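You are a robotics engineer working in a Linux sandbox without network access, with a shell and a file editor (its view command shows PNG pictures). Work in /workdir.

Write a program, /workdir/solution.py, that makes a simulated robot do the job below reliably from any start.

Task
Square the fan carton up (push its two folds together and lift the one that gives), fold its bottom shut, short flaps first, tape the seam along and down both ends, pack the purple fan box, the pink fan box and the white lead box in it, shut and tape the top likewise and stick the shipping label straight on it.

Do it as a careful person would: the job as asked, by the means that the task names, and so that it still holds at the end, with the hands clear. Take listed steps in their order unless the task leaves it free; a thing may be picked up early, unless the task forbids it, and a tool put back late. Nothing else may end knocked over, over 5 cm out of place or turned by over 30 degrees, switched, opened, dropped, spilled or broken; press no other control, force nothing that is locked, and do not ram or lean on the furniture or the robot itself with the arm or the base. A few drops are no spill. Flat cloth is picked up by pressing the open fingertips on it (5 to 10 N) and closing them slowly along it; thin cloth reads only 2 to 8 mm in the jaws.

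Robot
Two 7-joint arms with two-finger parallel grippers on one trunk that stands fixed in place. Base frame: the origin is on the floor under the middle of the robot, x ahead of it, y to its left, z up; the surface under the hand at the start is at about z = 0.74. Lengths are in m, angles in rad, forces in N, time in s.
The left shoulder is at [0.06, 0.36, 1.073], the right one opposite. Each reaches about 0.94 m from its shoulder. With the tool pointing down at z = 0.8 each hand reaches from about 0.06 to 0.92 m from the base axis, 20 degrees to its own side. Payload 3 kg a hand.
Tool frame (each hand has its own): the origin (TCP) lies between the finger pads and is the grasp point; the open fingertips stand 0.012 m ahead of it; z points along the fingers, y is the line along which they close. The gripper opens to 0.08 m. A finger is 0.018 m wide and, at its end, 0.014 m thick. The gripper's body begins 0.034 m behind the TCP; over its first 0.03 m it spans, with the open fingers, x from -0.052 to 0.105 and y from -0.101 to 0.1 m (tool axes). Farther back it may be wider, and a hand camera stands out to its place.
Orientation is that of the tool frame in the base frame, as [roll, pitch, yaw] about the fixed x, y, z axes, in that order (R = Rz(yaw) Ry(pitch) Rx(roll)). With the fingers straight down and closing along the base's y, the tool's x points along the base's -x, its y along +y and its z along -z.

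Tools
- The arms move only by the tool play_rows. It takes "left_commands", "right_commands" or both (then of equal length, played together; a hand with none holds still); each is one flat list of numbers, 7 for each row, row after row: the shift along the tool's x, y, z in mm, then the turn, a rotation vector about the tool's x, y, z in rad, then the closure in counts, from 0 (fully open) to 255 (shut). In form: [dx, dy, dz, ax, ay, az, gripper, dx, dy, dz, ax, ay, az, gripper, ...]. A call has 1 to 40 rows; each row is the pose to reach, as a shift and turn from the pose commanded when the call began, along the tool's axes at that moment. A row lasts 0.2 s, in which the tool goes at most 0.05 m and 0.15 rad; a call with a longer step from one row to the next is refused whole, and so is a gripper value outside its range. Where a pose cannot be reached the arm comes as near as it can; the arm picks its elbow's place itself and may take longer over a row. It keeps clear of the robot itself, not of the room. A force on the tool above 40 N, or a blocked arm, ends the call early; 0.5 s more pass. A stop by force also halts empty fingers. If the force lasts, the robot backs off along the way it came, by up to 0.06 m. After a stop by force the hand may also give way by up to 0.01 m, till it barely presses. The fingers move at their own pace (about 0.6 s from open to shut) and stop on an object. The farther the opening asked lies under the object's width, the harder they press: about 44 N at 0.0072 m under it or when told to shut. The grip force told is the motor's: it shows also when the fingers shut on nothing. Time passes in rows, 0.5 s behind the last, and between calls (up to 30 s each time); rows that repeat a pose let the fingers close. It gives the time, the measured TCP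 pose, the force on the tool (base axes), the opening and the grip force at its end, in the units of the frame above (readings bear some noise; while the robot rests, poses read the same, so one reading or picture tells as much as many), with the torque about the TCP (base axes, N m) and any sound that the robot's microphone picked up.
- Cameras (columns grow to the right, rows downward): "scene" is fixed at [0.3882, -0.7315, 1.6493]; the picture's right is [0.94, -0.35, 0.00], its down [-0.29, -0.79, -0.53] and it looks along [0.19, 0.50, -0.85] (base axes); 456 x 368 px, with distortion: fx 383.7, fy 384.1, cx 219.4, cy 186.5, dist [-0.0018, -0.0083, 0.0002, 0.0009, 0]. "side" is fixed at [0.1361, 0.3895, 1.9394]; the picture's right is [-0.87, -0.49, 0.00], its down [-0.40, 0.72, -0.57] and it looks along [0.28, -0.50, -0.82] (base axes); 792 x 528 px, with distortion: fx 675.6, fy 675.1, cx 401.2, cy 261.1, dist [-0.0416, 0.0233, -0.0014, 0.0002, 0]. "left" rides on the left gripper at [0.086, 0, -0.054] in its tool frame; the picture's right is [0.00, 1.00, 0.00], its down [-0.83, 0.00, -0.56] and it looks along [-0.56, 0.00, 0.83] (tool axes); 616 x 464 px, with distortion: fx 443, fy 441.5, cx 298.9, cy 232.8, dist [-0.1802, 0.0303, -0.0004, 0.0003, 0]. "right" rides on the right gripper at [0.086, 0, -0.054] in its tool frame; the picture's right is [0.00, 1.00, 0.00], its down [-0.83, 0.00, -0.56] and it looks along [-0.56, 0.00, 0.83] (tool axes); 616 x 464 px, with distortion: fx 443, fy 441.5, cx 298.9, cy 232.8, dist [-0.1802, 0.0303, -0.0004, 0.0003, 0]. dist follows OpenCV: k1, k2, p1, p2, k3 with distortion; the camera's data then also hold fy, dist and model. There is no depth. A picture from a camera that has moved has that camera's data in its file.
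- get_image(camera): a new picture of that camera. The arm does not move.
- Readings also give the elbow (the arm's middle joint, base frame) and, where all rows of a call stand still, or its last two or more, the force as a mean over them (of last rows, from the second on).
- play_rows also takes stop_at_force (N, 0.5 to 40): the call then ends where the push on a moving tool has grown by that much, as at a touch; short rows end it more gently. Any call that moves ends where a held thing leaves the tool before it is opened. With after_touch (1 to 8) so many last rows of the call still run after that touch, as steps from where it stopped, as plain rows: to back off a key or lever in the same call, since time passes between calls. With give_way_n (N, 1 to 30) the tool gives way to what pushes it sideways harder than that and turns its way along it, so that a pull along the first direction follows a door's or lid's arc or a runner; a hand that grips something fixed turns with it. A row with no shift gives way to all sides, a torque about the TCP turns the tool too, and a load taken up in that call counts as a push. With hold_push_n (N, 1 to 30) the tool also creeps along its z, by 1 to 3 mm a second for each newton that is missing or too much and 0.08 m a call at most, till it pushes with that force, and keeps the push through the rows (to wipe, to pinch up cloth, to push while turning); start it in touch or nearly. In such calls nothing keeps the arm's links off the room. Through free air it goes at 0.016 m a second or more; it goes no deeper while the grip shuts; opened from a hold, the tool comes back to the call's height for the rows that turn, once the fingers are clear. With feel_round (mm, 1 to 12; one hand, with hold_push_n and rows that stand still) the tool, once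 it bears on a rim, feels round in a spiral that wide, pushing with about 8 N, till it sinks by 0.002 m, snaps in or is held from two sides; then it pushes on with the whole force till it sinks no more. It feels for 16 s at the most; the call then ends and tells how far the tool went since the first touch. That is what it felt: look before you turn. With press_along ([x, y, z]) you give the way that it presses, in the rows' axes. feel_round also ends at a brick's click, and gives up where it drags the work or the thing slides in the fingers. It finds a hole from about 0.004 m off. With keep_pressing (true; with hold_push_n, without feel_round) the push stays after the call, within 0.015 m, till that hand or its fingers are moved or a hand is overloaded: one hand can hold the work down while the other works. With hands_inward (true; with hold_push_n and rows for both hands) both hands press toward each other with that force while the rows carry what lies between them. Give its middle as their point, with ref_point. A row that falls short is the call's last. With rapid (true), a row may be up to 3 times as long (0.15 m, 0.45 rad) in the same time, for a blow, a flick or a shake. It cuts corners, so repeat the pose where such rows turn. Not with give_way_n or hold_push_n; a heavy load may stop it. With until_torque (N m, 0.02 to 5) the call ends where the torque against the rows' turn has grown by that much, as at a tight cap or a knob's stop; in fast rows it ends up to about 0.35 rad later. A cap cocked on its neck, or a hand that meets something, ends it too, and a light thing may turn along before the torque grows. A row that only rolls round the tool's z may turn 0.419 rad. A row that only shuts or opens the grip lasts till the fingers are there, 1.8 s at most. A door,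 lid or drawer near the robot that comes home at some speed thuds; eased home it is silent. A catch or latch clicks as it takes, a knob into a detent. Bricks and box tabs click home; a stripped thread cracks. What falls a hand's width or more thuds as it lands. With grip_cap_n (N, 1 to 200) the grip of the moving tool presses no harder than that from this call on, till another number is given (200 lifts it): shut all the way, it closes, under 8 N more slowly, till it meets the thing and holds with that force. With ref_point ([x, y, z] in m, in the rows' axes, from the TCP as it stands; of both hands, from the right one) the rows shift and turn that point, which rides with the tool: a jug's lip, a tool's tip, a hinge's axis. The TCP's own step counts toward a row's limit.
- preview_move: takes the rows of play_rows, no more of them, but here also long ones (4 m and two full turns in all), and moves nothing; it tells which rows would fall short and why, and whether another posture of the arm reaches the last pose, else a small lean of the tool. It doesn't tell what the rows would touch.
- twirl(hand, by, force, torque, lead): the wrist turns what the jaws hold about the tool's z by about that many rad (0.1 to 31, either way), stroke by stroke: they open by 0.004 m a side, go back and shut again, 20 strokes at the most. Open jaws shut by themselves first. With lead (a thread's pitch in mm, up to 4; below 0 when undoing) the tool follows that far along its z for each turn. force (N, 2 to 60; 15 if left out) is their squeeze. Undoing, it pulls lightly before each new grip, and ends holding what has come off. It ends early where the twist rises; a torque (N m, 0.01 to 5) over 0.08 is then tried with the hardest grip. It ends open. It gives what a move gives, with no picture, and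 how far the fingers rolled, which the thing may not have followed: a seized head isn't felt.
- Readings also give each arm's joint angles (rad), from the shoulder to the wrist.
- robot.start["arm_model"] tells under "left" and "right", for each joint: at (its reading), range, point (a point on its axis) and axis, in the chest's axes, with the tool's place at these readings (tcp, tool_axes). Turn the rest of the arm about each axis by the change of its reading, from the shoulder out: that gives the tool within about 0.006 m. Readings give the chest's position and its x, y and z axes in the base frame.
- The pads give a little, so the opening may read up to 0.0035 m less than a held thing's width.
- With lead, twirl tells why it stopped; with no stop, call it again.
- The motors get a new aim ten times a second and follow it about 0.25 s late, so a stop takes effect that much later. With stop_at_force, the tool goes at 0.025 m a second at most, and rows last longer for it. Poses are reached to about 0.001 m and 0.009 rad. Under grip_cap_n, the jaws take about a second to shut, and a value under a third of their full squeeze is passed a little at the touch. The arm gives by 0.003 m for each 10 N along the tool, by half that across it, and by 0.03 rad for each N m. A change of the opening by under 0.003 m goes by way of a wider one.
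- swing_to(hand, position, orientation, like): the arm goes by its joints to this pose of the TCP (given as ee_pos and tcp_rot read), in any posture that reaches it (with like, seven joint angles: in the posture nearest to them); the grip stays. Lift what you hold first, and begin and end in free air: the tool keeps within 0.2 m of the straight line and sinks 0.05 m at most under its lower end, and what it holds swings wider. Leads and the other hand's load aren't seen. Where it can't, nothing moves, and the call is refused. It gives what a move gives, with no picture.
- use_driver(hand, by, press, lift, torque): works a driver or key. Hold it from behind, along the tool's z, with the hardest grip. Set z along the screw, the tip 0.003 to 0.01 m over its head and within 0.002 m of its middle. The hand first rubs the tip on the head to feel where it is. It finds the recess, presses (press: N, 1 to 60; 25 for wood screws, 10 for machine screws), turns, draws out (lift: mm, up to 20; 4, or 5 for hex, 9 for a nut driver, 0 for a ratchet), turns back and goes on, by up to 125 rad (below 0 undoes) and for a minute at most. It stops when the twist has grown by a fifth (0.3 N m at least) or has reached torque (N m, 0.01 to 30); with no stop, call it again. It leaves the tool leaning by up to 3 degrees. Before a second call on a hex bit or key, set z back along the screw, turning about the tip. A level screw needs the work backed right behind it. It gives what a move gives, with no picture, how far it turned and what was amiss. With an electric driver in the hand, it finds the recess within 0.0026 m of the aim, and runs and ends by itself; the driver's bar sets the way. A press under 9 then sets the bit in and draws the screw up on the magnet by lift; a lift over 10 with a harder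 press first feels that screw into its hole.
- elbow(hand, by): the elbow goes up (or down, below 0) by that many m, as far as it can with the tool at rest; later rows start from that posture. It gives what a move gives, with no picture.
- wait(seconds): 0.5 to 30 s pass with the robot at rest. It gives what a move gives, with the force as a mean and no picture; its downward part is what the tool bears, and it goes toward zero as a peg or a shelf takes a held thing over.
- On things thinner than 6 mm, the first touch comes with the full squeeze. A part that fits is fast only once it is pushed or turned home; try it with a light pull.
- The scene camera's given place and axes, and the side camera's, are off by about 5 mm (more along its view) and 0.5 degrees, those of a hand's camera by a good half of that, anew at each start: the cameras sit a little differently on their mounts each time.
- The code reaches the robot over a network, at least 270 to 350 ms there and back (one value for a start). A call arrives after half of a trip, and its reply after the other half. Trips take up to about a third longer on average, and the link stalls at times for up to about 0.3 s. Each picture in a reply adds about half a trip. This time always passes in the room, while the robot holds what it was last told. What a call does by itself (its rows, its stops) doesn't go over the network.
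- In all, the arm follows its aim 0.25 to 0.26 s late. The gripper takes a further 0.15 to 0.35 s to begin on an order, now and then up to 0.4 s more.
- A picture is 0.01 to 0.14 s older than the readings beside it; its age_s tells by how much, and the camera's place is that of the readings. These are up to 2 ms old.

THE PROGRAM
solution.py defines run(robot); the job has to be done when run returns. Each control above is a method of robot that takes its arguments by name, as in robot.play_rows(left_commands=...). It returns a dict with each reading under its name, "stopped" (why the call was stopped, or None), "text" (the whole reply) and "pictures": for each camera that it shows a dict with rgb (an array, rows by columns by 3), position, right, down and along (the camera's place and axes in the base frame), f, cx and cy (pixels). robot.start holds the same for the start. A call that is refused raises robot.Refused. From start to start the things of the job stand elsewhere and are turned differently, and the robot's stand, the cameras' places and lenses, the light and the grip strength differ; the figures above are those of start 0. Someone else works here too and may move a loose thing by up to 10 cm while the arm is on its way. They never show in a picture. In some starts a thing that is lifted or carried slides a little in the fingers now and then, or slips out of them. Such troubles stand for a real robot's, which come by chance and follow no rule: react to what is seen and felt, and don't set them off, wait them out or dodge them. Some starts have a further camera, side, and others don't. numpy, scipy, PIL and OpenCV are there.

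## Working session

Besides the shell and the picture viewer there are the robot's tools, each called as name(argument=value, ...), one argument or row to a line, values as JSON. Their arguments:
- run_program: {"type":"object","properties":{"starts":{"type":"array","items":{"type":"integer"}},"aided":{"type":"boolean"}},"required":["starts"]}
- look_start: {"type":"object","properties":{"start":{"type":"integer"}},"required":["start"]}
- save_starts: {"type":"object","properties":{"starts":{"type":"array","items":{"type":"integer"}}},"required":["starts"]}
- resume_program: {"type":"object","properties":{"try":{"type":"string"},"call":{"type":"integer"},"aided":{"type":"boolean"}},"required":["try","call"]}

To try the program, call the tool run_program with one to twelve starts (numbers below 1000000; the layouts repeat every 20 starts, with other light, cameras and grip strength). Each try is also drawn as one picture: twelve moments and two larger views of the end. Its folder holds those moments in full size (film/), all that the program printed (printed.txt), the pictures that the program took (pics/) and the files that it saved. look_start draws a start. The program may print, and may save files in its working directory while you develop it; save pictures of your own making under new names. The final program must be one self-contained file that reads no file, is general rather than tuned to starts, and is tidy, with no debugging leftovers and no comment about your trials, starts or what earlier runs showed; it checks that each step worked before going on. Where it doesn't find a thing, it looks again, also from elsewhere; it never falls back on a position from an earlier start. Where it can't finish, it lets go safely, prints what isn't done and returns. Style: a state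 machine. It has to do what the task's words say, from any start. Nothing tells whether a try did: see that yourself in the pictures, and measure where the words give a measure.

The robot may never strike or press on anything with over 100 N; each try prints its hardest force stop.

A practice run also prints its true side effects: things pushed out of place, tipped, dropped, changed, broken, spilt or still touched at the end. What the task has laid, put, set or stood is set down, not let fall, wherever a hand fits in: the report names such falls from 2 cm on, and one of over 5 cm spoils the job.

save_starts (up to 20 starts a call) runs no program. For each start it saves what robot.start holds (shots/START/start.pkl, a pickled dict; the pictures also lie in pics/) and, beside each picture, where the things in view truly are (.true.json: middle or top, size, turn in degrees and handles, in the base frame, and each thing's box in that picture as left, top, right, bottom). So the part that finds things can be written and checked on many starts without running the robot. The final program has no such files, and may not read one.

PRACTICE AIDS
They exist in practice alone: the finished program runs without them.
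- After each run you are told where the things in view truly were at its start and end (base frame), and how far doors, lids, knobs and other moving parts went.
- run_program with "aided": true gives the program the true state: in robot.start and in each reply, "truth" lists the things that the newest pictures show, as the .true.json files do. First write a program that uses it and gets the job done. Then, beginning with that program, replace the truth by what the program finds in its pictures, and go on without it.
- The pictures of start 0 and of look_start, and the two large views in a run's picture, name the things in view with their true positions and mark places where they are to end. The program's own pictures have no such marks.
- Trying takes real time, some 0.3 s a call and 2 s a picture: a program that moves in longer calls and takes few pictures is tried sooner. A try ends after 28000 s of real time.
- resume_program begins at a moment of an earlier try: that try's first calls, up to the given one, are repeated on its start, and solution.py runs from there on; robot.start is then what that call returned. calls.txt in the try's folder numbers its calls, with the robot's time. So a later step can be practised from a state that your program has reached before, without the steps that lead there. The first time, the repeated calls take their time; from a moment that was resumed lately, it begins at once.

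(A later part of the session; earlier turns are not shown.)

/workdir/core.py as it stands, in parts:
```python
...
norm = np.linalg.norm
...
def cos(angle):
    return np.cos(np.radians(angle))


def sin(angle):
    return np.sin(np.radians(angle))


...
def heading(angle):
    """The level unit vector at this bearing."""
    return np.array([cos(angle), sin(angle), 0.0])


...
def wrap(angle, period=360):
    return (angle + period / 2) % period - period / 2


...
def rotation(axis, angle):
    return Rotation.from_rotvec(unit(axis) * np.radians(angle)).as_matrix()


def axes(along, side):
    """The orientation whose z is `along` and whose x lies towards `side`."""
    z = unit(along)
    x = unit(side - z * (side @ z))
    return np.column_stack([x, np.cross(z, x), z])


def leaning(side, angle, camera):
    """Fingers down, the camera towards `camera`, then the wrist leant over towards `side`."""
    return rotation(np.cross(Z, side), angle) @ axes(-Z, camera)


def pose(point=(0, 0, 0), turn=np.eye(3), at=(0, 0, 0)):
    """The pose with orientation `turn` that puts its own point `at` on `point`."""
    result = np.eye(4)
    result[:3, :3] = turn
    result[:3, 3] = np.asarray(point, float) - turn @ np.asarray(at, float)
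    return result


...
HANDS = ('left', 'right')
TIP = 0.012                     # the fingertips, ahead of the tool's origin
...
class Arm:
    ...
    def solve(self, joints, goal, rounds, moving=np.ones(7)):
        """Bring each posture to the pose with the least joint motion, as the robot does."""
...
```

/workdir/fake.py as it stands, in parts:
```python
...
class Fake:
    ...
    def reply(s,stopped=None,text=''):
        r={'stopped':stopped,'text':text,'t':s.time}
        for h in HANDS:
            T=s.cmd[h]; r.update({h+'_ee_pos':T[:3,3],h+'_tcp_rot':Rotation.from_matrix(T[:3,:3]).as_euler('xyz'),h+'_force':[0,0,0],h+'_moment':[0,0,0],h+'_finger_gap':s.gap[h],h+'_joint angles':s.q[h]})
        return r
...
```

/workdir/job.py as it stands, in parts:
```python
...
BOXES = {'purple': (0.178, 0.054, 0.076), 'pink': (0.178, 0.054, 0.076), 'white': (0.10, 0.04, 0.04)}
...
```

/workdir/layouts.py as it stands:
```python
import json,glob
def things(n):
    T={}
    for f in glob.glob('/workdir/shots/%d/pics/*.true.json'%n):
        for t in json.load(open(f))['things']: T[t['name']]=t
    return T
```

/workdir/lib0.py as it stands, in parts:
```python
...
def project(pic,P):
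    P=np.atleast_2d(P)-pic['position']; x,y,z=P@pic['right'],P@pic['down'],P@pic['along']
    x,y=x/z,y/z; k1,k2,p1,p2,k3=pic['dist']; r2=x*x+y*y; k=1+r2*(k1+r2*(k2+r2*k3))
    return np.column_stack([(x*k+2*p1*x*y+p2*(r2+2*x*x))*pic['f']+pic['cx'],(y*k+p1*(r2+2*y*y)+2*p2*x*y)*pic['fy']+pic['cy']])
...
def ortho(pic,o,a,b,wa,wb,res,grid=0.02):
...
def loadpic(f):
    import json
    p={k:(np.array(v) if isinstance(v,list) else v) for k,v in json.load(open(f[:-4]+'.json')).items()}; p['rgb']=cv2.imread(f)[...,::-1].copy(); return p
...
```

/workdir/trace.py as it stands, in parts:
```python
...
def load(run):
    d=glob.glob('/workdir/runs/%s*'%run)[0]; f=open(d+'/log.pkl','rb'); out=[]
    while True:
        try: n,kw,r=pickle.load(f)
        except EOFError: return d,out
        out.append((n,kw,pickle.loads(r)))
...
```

View /workdir/v/a.jpg

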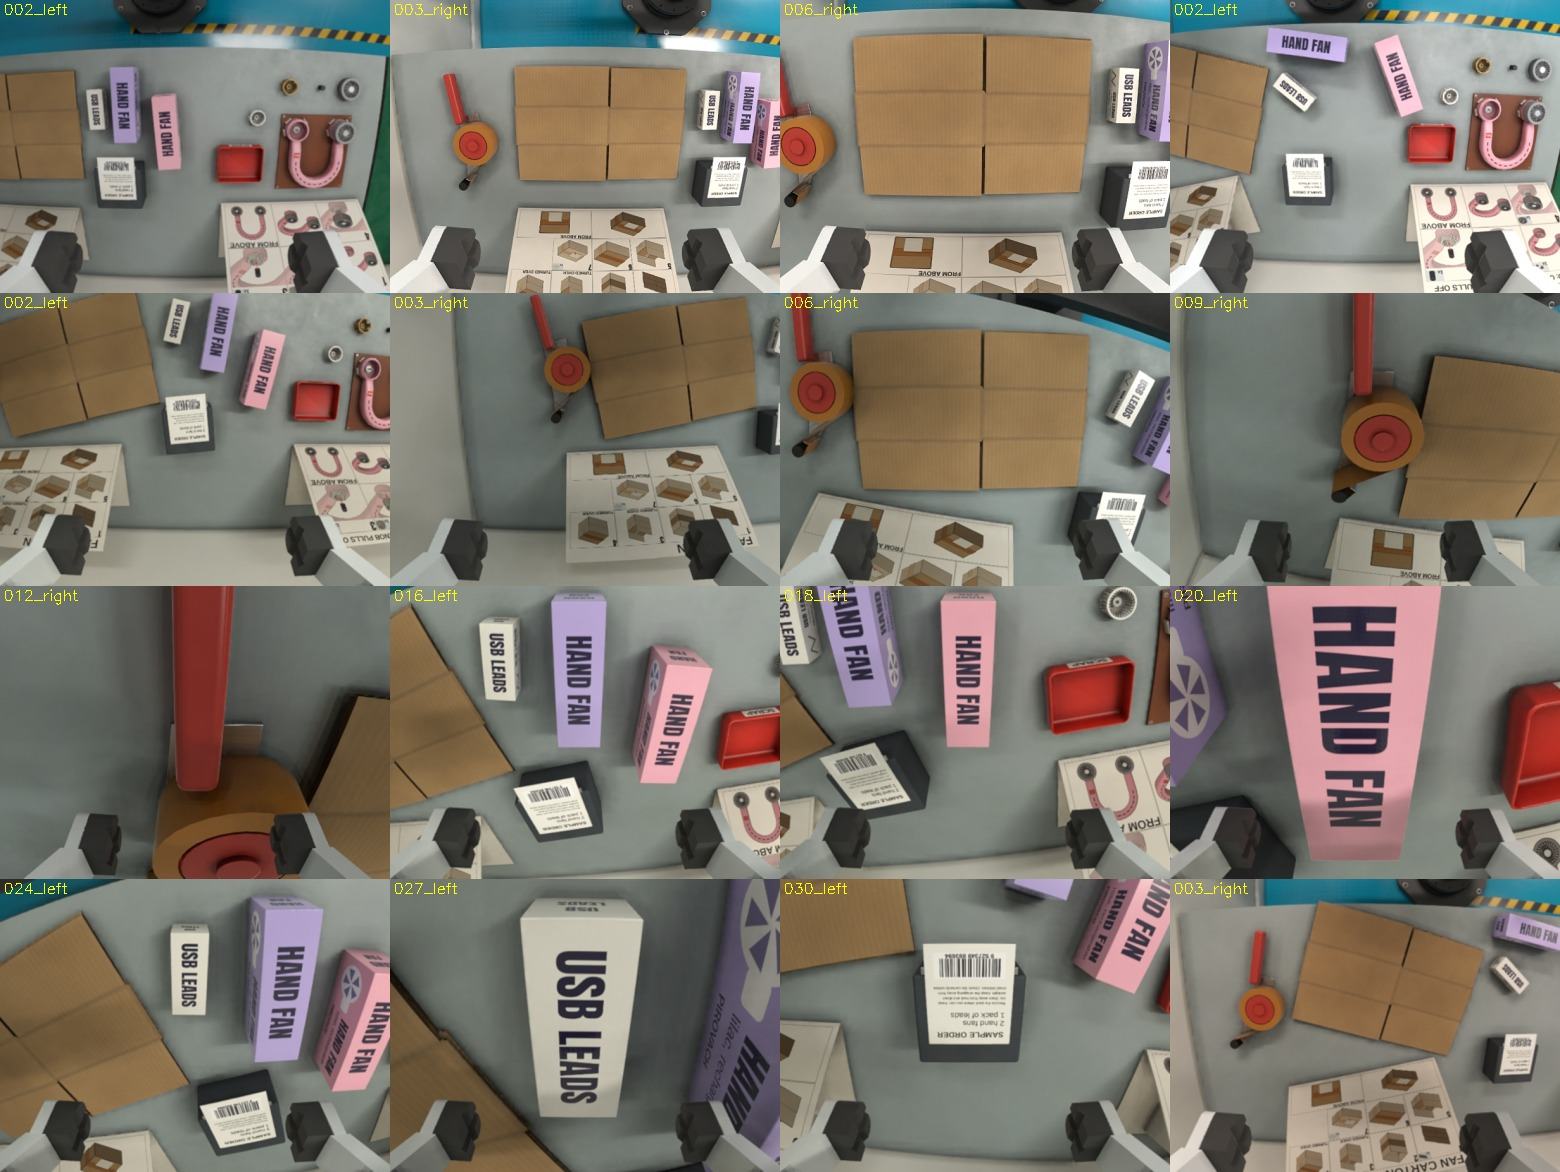

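```bash
cd /workdir
cat > t.py <<'E'
import glob,json,cv2,numpy as np
import lib0
from lib0 import loadpic,project
exec(open('layouts.py').read())
np.set_printoptions(precision=2,suppress=True,linewidth=170)
def h(a): return np.array([np.cos(np.radians(a)),np.sin(np.radians(a)),0])
S={}
def samp(p,P):
    uv=project(p,P).round().astype(int); d=(P-p['position'])@p['along']; ok=(uv[:,0]>3)&(uv[:,0]<612)&(uv[:,1]>3)&(uv[:,1]<320)&(d>0)
    return p['rgb'][uv[ok,1],uv[ok,0]].astype(float) if ok.sum()>len(P)*.4 else None
g=np.array([[a,b] for a in np.linspace(-.45,.45,14) for b in np.linspace(-.45,.45,14)])
fs=[(n,f) for n in range(20) for f in('shots/%d/pics/000_left.png'%n,'shots/%d/pics/000_right.png'%n)]+[(int(f.split('start')[1][:2])%20,f) for f in glob.glob('runs/036*/pics/00[2367]_*.png')]
for n,f in fs:
    p=loadpic(f); T=things(n); im=cv2.GaussianBlur(p['rgb'],(0,0),1).astype(float)[:320]; L=np.log(im+4)
    ch=np.dstack([L[...,0]-L[...,1],L[...,2]-L[...,1]]); m=(np.abs(ch[...,0]+.05)<.16)&(np.abs(ch[...,1])<.16)&(im[...,1]>60)&(im[...,1]<185)
    tab=np.median(L[m],0); S.setdefault('table abs',[]).append([tab[0]-tab[1],tab[2]-tab[1],np.exp(tab[1])])
    for k,t in T.items():
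        if k not in('purple fan box','pink fan box','white lead box','shipping label','fan carton left wall','red scrap tray','label feeder'): continue
        sz=t.get('size',[.18,.08,0]); y=t.get('yaw',-90)
        if 'carton' in k: sz=[.1,.08,.003]
        P=np.array(t['centre'])+np.outer(g[:,0]*sz[0],h(y))+np.outer(g[:,1]*sz[1],h(y+90))+[0,0,sz[2]/2]; v=samp(p,P)
        if v is None: continue
        v=np.log(v+4)-tab; v=v[v.sum(1)>=np.median(v.sum(1))] if 'feeder' not in k else v[v.sum(1)<np.percentile(v.sum(1),20)]; v=np.median(v,0); S.setdefault(k,[]).append([v[0]-v[1],v[2]-v[1],v[1]])
for k,v in S.items(): print('%-22s'%k,len(v),*np.percentile(v,[3,50,97],axis=0).T)
p=loadpic('runs/036_start21/pics/009_right.png'); L=np.log(cv2.GaussianBlur(p['rgb'],(0,0),1)+4.); tab=L[100,150]
for nm,(u,v) in dict(handle=(305,60),hub=(305,235),roll=(335,175),rollside=(335,155),carton=(520,150),plate=(335,135),roller=(270,320),tape=(300,290),finger=(160,410),leaf=(400,385)).items(): x=L[v,u]-tab; print(nm,np.array([x[0]-x[1],x[2]-x[1],x[1]]),end='; ')
p=loadpic('runs/034_start6/pics/138_side.png'); L=np.log(cv2.GaussianBlur(p['rgb'],(0,0),1)+4.); tab=L[340,260]
for nm,(u,v) in dict(top=(290,215),tape=(335,215),wall=(290,290),walltape=(310,265),wall2=(400,270),shadow=(300,335)).items(): x=L[v,u]-tab; print(nm,np.array([x[0]-x[1],x[2]-x[1],x[1]]),end='; ')
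p=loadpic('runs/036_start21/pics/009_right.png'); r=np.array([.421,-.454,0]); 
ims=[lib0.ortho(p,r+[0,0,z],h(16),-h(106),(-.2,.14),(-.07,.09),.00045) for z in(.798,.78)]
cv2.imwrite('v/a.jpg',np.hstack(ims))
E
python3 t.py
```

```text
table abs              56 [-0.11 -0.03  0.01] [-0.09 -0.04  0.03] [113.95 134.   159.35]
pink fan box           20 [0.22 0.33 0.36] [0.08 0.09 0.11] [0.14 0.26 0.33]
shipping label         31 [0.01 0.05 0.07] [-0.03 -0.01  0.04] [0.37 0.49 0.65]
red scrap tray         18 [0.77 1.02 1.19] [-0.12 -0.07 -0.02] [-0.92 -0.76 -0.35]
fan carton left wall   26 [0.25 0.26 0.27] [-0.34 -0.33 -0.31] [-0.32 -0.17  0.04]
purple fan box         19 [0.12 0.13 0.14] [0.24 0.27 0.28] [0.05 0.16 0.34]
white lead box         24 [0.04 0.05 0.07] [-0.04 -0.02  0.  ] [0.28 0.44 0.69]
label feeder           20 [-0.03 -0.01  0.03] [0.01 0.05 0.07] [-1.01 -0.73 -0.37]
handle [ 1.02 -0.09 -0.84]; hub [ 1.02 -0.1  -0.88]; roll [ 0.45 -0.63 -0.38]; rollside [ 0.42 -0.38 -1.03]; carton [ 0.28 -0.34 -0.26]; plate [ 0.2  -0.09 -0.67]; roller [ 0.04 -0.04 -1.21]; tape [ 0.53 -0.67 -1.03]; finger [ 0.05  0.01 -0.9 ]; leaf [ 0.09 -0.04  0.31]; top [ 0.27 -0.34 -0.07]; tape [ 0.45 -0.7  -0.28]; wall [ 0.26 -0.36 -0.44]; walltape [ 0.43 -0.61 -0.51]; wall2 [ 0.26 -0.31 -0.26]; shadow [-0.   -0.02 -0.25]; 
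```

View /workdir/v/a.jpg

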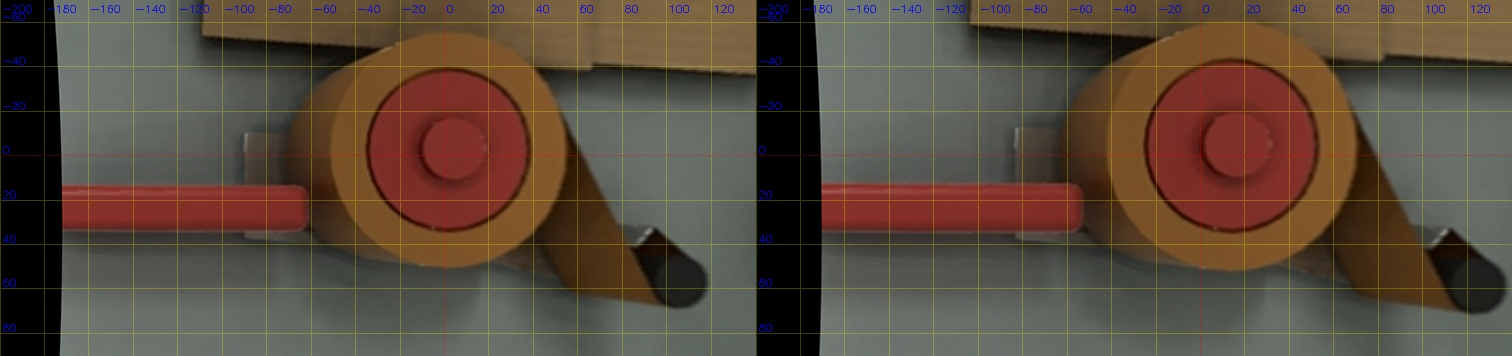

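```bash
cd /workdir && cat > sight.py <<'E'


# ---------------------------------------------------------------------------
# Seeing. A thing is a few convex parts of one paint; it is found by fitting their outlines to pictures.
# ---------------------------------------------------------------------------

TABLE = 0.74
LENS = np.array([0.086, 0, -0.054])     # a hand's camera, in the tool's frame
LENS_TILT = 28                          # between the fingers and the middle of its free view
# Red over green and blue over green, as logarithms and against the table's; and how far they may be off.
PAINTS = {'card': (0.26, -0.33, 0.17), 'tape': (0.46, -0.66, 0.19), 'red': (1.0, -0.08, 0.42),
          'purple': (0.13, 0.26, 0.13), 'pink': (0.32, 0.09, 0.14), 'white': (0.05, -0.02, 0.14), 'table': (0, 0, 0.1)}


def watching(target, side, height, tilt):
    """The pose from which a hand's camera looks at a point, from `height` above it and `tilt` towards `side`."""
    return pose(target + (Z + side * np.tan(np.radians(tilt))) * height, leaning(side, tilt - LENS_TILT, side), LENS)


def cuboid(low, high):
    return np.array([(x, y, z) for z in (low[2], high[2]) for x in (low[0], high[0]) for y in (low[1], high[1])])


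def placed(points, p):
    return points @ p[:3, :3].T + p[:3, 3]


def lying(place):
    """The pose of a thing that lies on the table at (x, y, bearing)."""
    return pose((place[0], place[1], TABLE), axes(Z, heading(place[2])))


def tones(rgb):
    red, green, blue = cv2.split(np.log(cv2.GaussianBlur(rgb.astype(np.float32), (0, 0), 0.9) + 4))
    return np.dstack([red - green, blue - green, green])


def table_tone(rgb):
    """The commonest greyish tone of a picture."""
    tone = tones(rgb).reshape(-1, 3)
    middle = np.array([-0.03, -0.04, np.median(tone[:, 2])])
    for spread in (0.25, 0.12, 0.06):
        middle = np.median(tone[(norm(tone[:, :2] - middle[:2], axis=1) < spread) & (abs(tone[:, 2] - middle[2]) < 0.5)], axis=0)
    return middle


class Picture:
    def __init__(self, data, grey, gap):
        self.eye = np.array(data['position'])
        self.turn = np.column_stack([data['right'], data['down'], data['along']])
        self.focus, self.centre, self.lens = np.array([data['f'], data['fy']]), np.array([data['cx'], data['cy']]), data['dist']
        self.tone = (tones(data['rgb']) - grey).astype(np.float32)
        self.free = np.ones(self.tone.shape[:2], np.float32)
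        tool = pose(self.eye, rotation(self.turn[:, 0], 34.2) @ axes(self.turn[:, 2], -self.turn[:, 1]), LENS)
        for side in (-1, 1):
            finger = cuboid((-0.014, side * (gap / 2 - 0.003), -0.034), (0.014, side * (gap / 2 + 0.028), TIP + 0.003))
            cv2.fillConvexPoly(self.free, cv2.convexHull(self.project(placed(finger, tool)).astype(np.int32)), 0)

    def project(self, points):
        x, y, z = np.moveaxis((points - self.eye) @ self.turn, -1, 0)
        x, y = x / np.maximum(z, 0.005), y / np.maximum(z, 0.005)
        k1, k2, p1, p2, k3 = self.lens
        r = np.minimum(x * x + y * y, 4)
        swell = 1 + r * (k1 + r * (k2 + r * k3))
        bent = [x * swell + 2 * p1 * x * y + p2 * (r + 2 * x * x), y * swell + p1 * (r + 2 * y * y) + 2 * p2 * x * y]
        return np.stack(bent, axis=-1) * self.focus + self.centre

    def likeness(self, paint):
        """For each pixel, from 0 to 1, how like the paint it is; NaN where the fingers are."""
        red, blue, spread = PAINTS[paint]
        alike = 1 / (1 + (np.hypot(self.tone[..., 0] - red, self.tone[..., 1] - blue) / spread) ** 6)
        if paint == 'white':
            alike *= np.clip((self.tone[..., 2] - 0.05) / 0.4, 0, 1)
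        if paint == 'table':
            alike *= self.tone[..., 2] > -0.6
        return np.where(self.free > 0, alike, np.nan).astype(np.float32)

    @staticmethod
    def sample(image, pixels):
        pixels = pixels.astype(np.float32)
        return cv2.remap(image, pixels[..., 0], pixels[..., 1], cv2.INTER_LINEAR, borderValue=np.nan)

    def share(self, paint, points):
        """How much of these points shows the paint."""
        seen = self.sample(self.likeness(paint), self.project(points)[None])
        return np.nan_to_num(seen).sum() / max(np.isfinite(seen).sum(), 0.3 * len(points))

    def plan_view(self, paint, height, middle, reach, step):
        """The likeness on a level plane round `middle`, with x along the rows."""
        steps = np.arange(-reach, reach, step)
        grid = np.dstack([*np.meshgrid(middle[0] + steps, middle[1] + steps, indexing='ij'), np.full((len(steps),) * 2, height)])
        return self.sample(self.likeness(paint), self.project(grid)), grid

    def outline(self, corners):
        """Points along the outline of a convex part, as weights of its corners, and the outward normals there."""
        local = (corners - self.eye) @ self.turn
        ring = cv2.convexHull((local[:, :2] / np.maximum(local[:, 2:], 0.005)).astype(np.float32), returnPoints=False)[:, 0]
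        pixels, one = self.project(corners), np.eye(len(corners))
        weights, onward = [], []
        for a, b in zip(ring, np.roll(ring, -1)):
            count = int(np.clip(norm(pixels[a] - pixels[b]) / 7, 1, 60))
            weights += [one[a] + (one[b] - one[a]) * (i + 0.5) / count for i in range(count)]
            onward += [(corners[b] - corners[a]) * 0.001] * count
        points = np.array(weights) @ corners
        tangents = self.project(points + onward) - self.project(points)
        return np.array(weights), tangents[:, ::-1] * [1, -1] / np.maximum(norm(tangents, axis=1, keepdims=True), 1e-9)


class Shape:
    """`parts(place)` gives the corners of each convex part; `units` are small steps of each number of a place."""

    def __init__(self, paint, parts, units=(0.001, 0.001, 0.5)):
        self.paint, self.parts, self.units = paint, parts, np.array(units)

    @classmethod
    def rigid(cls, paint, *parts):
        return cls(paint, lambda place: [placed(part, lying(place)) for part in parts])

    def candidates(self, picture, guess, reach, sweep, count):
        """The places within `reach` and `sweep` of the guess where the picture has most of this shape."""
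        at_origin = np.array([0, 0, *guess[2:]])
        corners = np.vstack(self.parts(at_origin))
        size, top = norm(corners[:, :2], axis=1).max(), corners[:, 2].max()
        step = max(0.004, size / 40)
        half = int(size / step) + 5
        view, grid = picture.plan_view(self.paint, top, guess, reach + half * step, step)
        view = np.nan_to_num(view - 0.4)
        found = []
        for turn in np.arange(-sweep, sweep + 1, 5):
            at_origin[2] = guess[2] + turn
            body = np.zeros((2 * half + 1,) * 2, np.float32)
            for part in self.parts(at_origin):
                cv2.fillConvexPoly(body, cv2.convexHull((part[:, 1::-1] / step + half).round().astype(np.int32)), 1)
            fringe = cv2.dilate(body, np.ones((7, 7))) - body
            match = cv2.matchTemplate(view, body / body.sum() - fringe / fringe.sum(), cv2.TM_CCORR)
            for i, j in np.argwhere((match == cv2.dilate(match, np.ones((9, 9)))) & (match > 0.2)):
                found.append((match[i, j], np.array([*grid[i + half, j + half, :2], *at_origin[2:]])))
        best = []
        for _, place in sorted(found, key=lambda entry: -entry[0]):
            if len(best) < count and all(norm((place - other)[:3] / [0.015, 0.015, 12]) > 1 for other in best):
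                best.append(place)
        return best

    def fit(self, pictures, place, reaches=(24, 14, 8, 5, 3, 3)):
        """The place near this one that fits the pictures best, and the share of the outline that is then seen."""
        place = np.array(place, float)
        likenesses = [picture.likeness(self.paint) for picture in pictures]
        for reach in reaches:
            parts = self.parts(place)
            nudged = [self.parts(place + nudge) for nudge in np.diag(self.units)]
            offsets = np.arange(-reach - 2, reach + 2.1, 0.5)
            slopes, misses, strengths = [], [], []
            for picture, likeness in zip(pictures, likenesses):
                for k, corners in enumerate(parts):
                    weights, normals = picture.outline(corners)
                    pixels = picture.project(weights @ corners)
                    across = picture.sample(likeness, pixels[:, None] + normals[:, None] * offsets[:, None])
                    seen = np.isfinite(across[:, len(offsets) // 2])
                    drop = np.nan_to_num(across[:, :-8] - across[:, 8:])
                    drop = np.clip(drop, 0, 1) ** 2 * np.exp(-(offsets[4:-4] / reach) ** 2)
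                    near = abs(offsets[4:-4] - offsets[4:-4][drop.argmax(1)][:, None]) <= 2
                    misses.append(((drop * near) @ offsets[4:-4] / ((drop * near).sum(1) + 1e-9))[seen])
                    strengths.append(np.clip(drop.max(1) * 4, 0, 1)[seen])
                    moved = [((picture.project(weights @ other[k]) - pixels) * normals).sum(1) for other in nudged]
                    slopes.append(np.column_stack(moved)[seen])
            slopes, misses, strengths = np.vstack(slopes), np.hstack(misses), np.hstack(strengths)
            change = np.zeros(len(place))
            for _ in range(5):
                trust = strengths / (1 + ((misses - slopes @ change) / (reach / 2.5)) ** 2) ** 2
                change = np.linalg.solve(slopes.T * trust @ slopes + 0.02 * np.eye(len(place)), slopes.T * trust @ misses)
            place += change * self.units
        return place, (strengths * (abs(misses - slopes @ change) < 2)).sum() / max(len(misses), 25)

    def find(self, pictures, guess, reach, sweep, count=3):
        fits = [self.fit(pictures, place) for place in self.candidates(pictures[0], np.array(guess, float), reach, sweep, count)]
        return max(fits, key=lambda entry: entry[1], default=(None, 0))
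E
cat > shapes.py <<'E'
FLAT = Shape.rigid('card', cuboid((-0.22, -0.1505, 0.003), (0.22, 0.1505, 0.009)))
LABEL = Shape.rigid('white', cuboid((-0.057, -0.046, 0.0749), (0.057, 0.046, 0.075)))
GUN = Shape.rigid('red', cuboid((-0.19, -0.038, 0.016), (-0.059, -0.016, 0.044)),
                  np.array([heading(angle) * 0.036 + Z * 0.053 for angle in range(0, 360, 15)]))
def box_shape(name):
    length, width, height = BOXES[name]
    return Shape.rigid(name, cuboid((-length / 2, -width / 2, 0), (length / 2, width / 2, height)))
E
cat > vt.py <<'E'
import glob,sys,time,pickle
for f in('core.py','sight.py','job.py','shapes.py','layouts.py'): exec(open(f).read())
from trace import load
np.set_printoptions(precision=1,suppress=True,linewidth=200)
def pics(run):
    d,L=load(run); grey={}; out=[]; last=L[0][2]
    for n,kw,r in L:
        if n=='get_image':
            c=kw['camera']
            if c not in HANDS: continue
            p=r['pictures'][c]; grey.setdefault(c,table_tone(p['rgb'])); P=Picture(p,grey[c],last[c+'_finger_gap']); P.rgb=p['rgb']; P.cam=c; P.where=kw['where']; out.append(P)
        elif isinstance(r,dict): last=r
    return out
def draw(P,items):
    im=P.rgb[...,::-1].copy(); im[P.free==0]//=2
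    for sh,pl in items:
        if pl is None: continue
        for c in sh.parts(pl):
            w,nn=P.outline(c)
            for q in P.project(w@c):
                if abs(q).max()<3000: cv2.circle(im,tuple(q.round().astype(int)),1,(0,255,0),-1)
    return im
def sheet(ims,cols,w,name='a'):
    ims=[cv2.resize(i,(w,w*464//616),interpolation=cv2.INTER_AREA) for i in ims]
    while len(ims)%cols: ims.append(ims[0]*0)
    cv2.imwrite('v/%s.jpg'%name,np.vstack([np.hstack(ims[i:i+cols]) for i in range(0,len(ims),cols)]),[1,92])
def tru(n):
    T=things(n%20); o={}
    for k,nm in(('purple','purple fan box'),('pink','pink fan box'),('white','white lead box'),('label','shipping label')): o[k]=np.array([*T[nm]['centre'][:2],T[nm]['yaw']+90])
    if 'fan carton' in T: c=T['fan carton']; o['flat']=np.array([*(np.array(c['centre'])+.1*heading(c['yaw']))[:2],c['yaw']])
    return o
SH=dict(flat=FLAT,label=LABEL,gun=GUN,**{k:box_shape(k) for k in BOXES})
def err(pl,t): return 'none' if pl is None else '%s'%np.array([*(pl[:2]-t[:2])*1000,wrap(pl[2]-t[2],180)]) if t is not None else '(%.3f %.3f %.1f)'%tuple(pl[:3])
E
cat > t.py <<'E'
from vt import *
ims=[]
for n in(20,21,24,32):
    P=pics('036_start%d'%n); T=tru(n); t0=time.time(); o=str(n)
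    for i,ks in((0,'purple pink white label'),(1,'flat gun'),(2,'flat')):
        it=[]
        for k in ks.split():
            pl,q=SH[k].find([P[i]],(.53,.14 if i==0 else -.4,-90 if k=='flat' else 0),.4,45 if k in('flat','label','gun') else 90); it.append((SH[k],pl)); o+=' | %s %s %.2f'%(k,err(pl,T.get(k)),q)
        if i<2: ims.append(draw(P[i],it))
    print(o,'%.1fs'%(time.time()-t0))
P=pics('036_start21'); T=tru(21); T['gun']=np.array([.421,-.454,16])
for i,k in((4,'gun'),(5,'gun'),(6,'purple'),(7,'pink'),(8,'pink'),(9,'white'),(10,'white'),(11,'label')):
    pl,q=SH[k].fit([P[i]],T[k]+[.003,-.003,1]); print(i,k,err(pl,T[k]),'%.2f'%q); ims.append(draw(P[i],[(SH[k],pl)]))
sheet(ims,4,400)
E
OMP_NUM_THREADS=1 python3 t.py
```

```text
20 | purple [ 4.6 -6.2 -0.2] 0.95 | pink [ 6.  -6.5 -0.1] 1.00 | white [312.4 398.   11.9] 0.51 | label [ 6.2 -5.2  0.1] 1.00 | flat [2.6 3.9 0. ] 1.00 | gun (0.593 -0.690 9.2) 1.00 | flat [ 1.6  1.7 -0.3] 0.85 0.9s
21 | purple [ 2.1 -0.8  0.1] 1.00 | pink [ 0.7 -2.2  0.3] 1.00 | white [273.4  27.9 -71.2] 0.70 | label [-1.2 -1.3 -0.1] 1.00 | flat [ 5.4 -2.9 -0.3] 0.75 | gun (0.425 -0.451 16.3) 0.94 | flat [ 3.9  1.2 -0.3] 0.72 0.8s
24 | purple [-3.9  0.5  0.1] 1.00 | pink [-4.   0.1  0.4] 0.96 | white [-4.6  4.5 -2.9] 0.80 | label [-5.7  1.7  0.2] 1.00 | flat (0.440 -0.219 -90.3) 0.86 | gun (0.483 -0.542 10.7) 0.98 | flat (0.441 -0.218 -90.3) 0.67 0.8s
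32 | purple [-3.5 -1.8  0.4] 1.00 | pink [-2.6  1.   0.1] 1.00 | white [286.9 383.1 -32.1] 0.51 | label [-0.8 -2.   0.1] 1.00 | flat (0.497 -0.348 -105.4) 0.86 | gun (0.558 -0.669 -11.3) 0.98 | flat (0.495 -0.348 -105.4) 0.85 0.6s
4 gun [ 3.4  4.1 -0.6] 1.00
5 gun [2.9 3.4 0. ] 0.57
6 purple [ 2.  -1.   0.1] 0.91
7 pink [ 1.3 -0.8  0.1] 0.99
8 pink [-4.8  0.  -0.2] 0.58
9 white [-1.6 -0.7 -0.2] 0.80
10 white [ 4.2 -1.   1.7] 0.22
11 label [0.8 0.  0.1] 1.00
```

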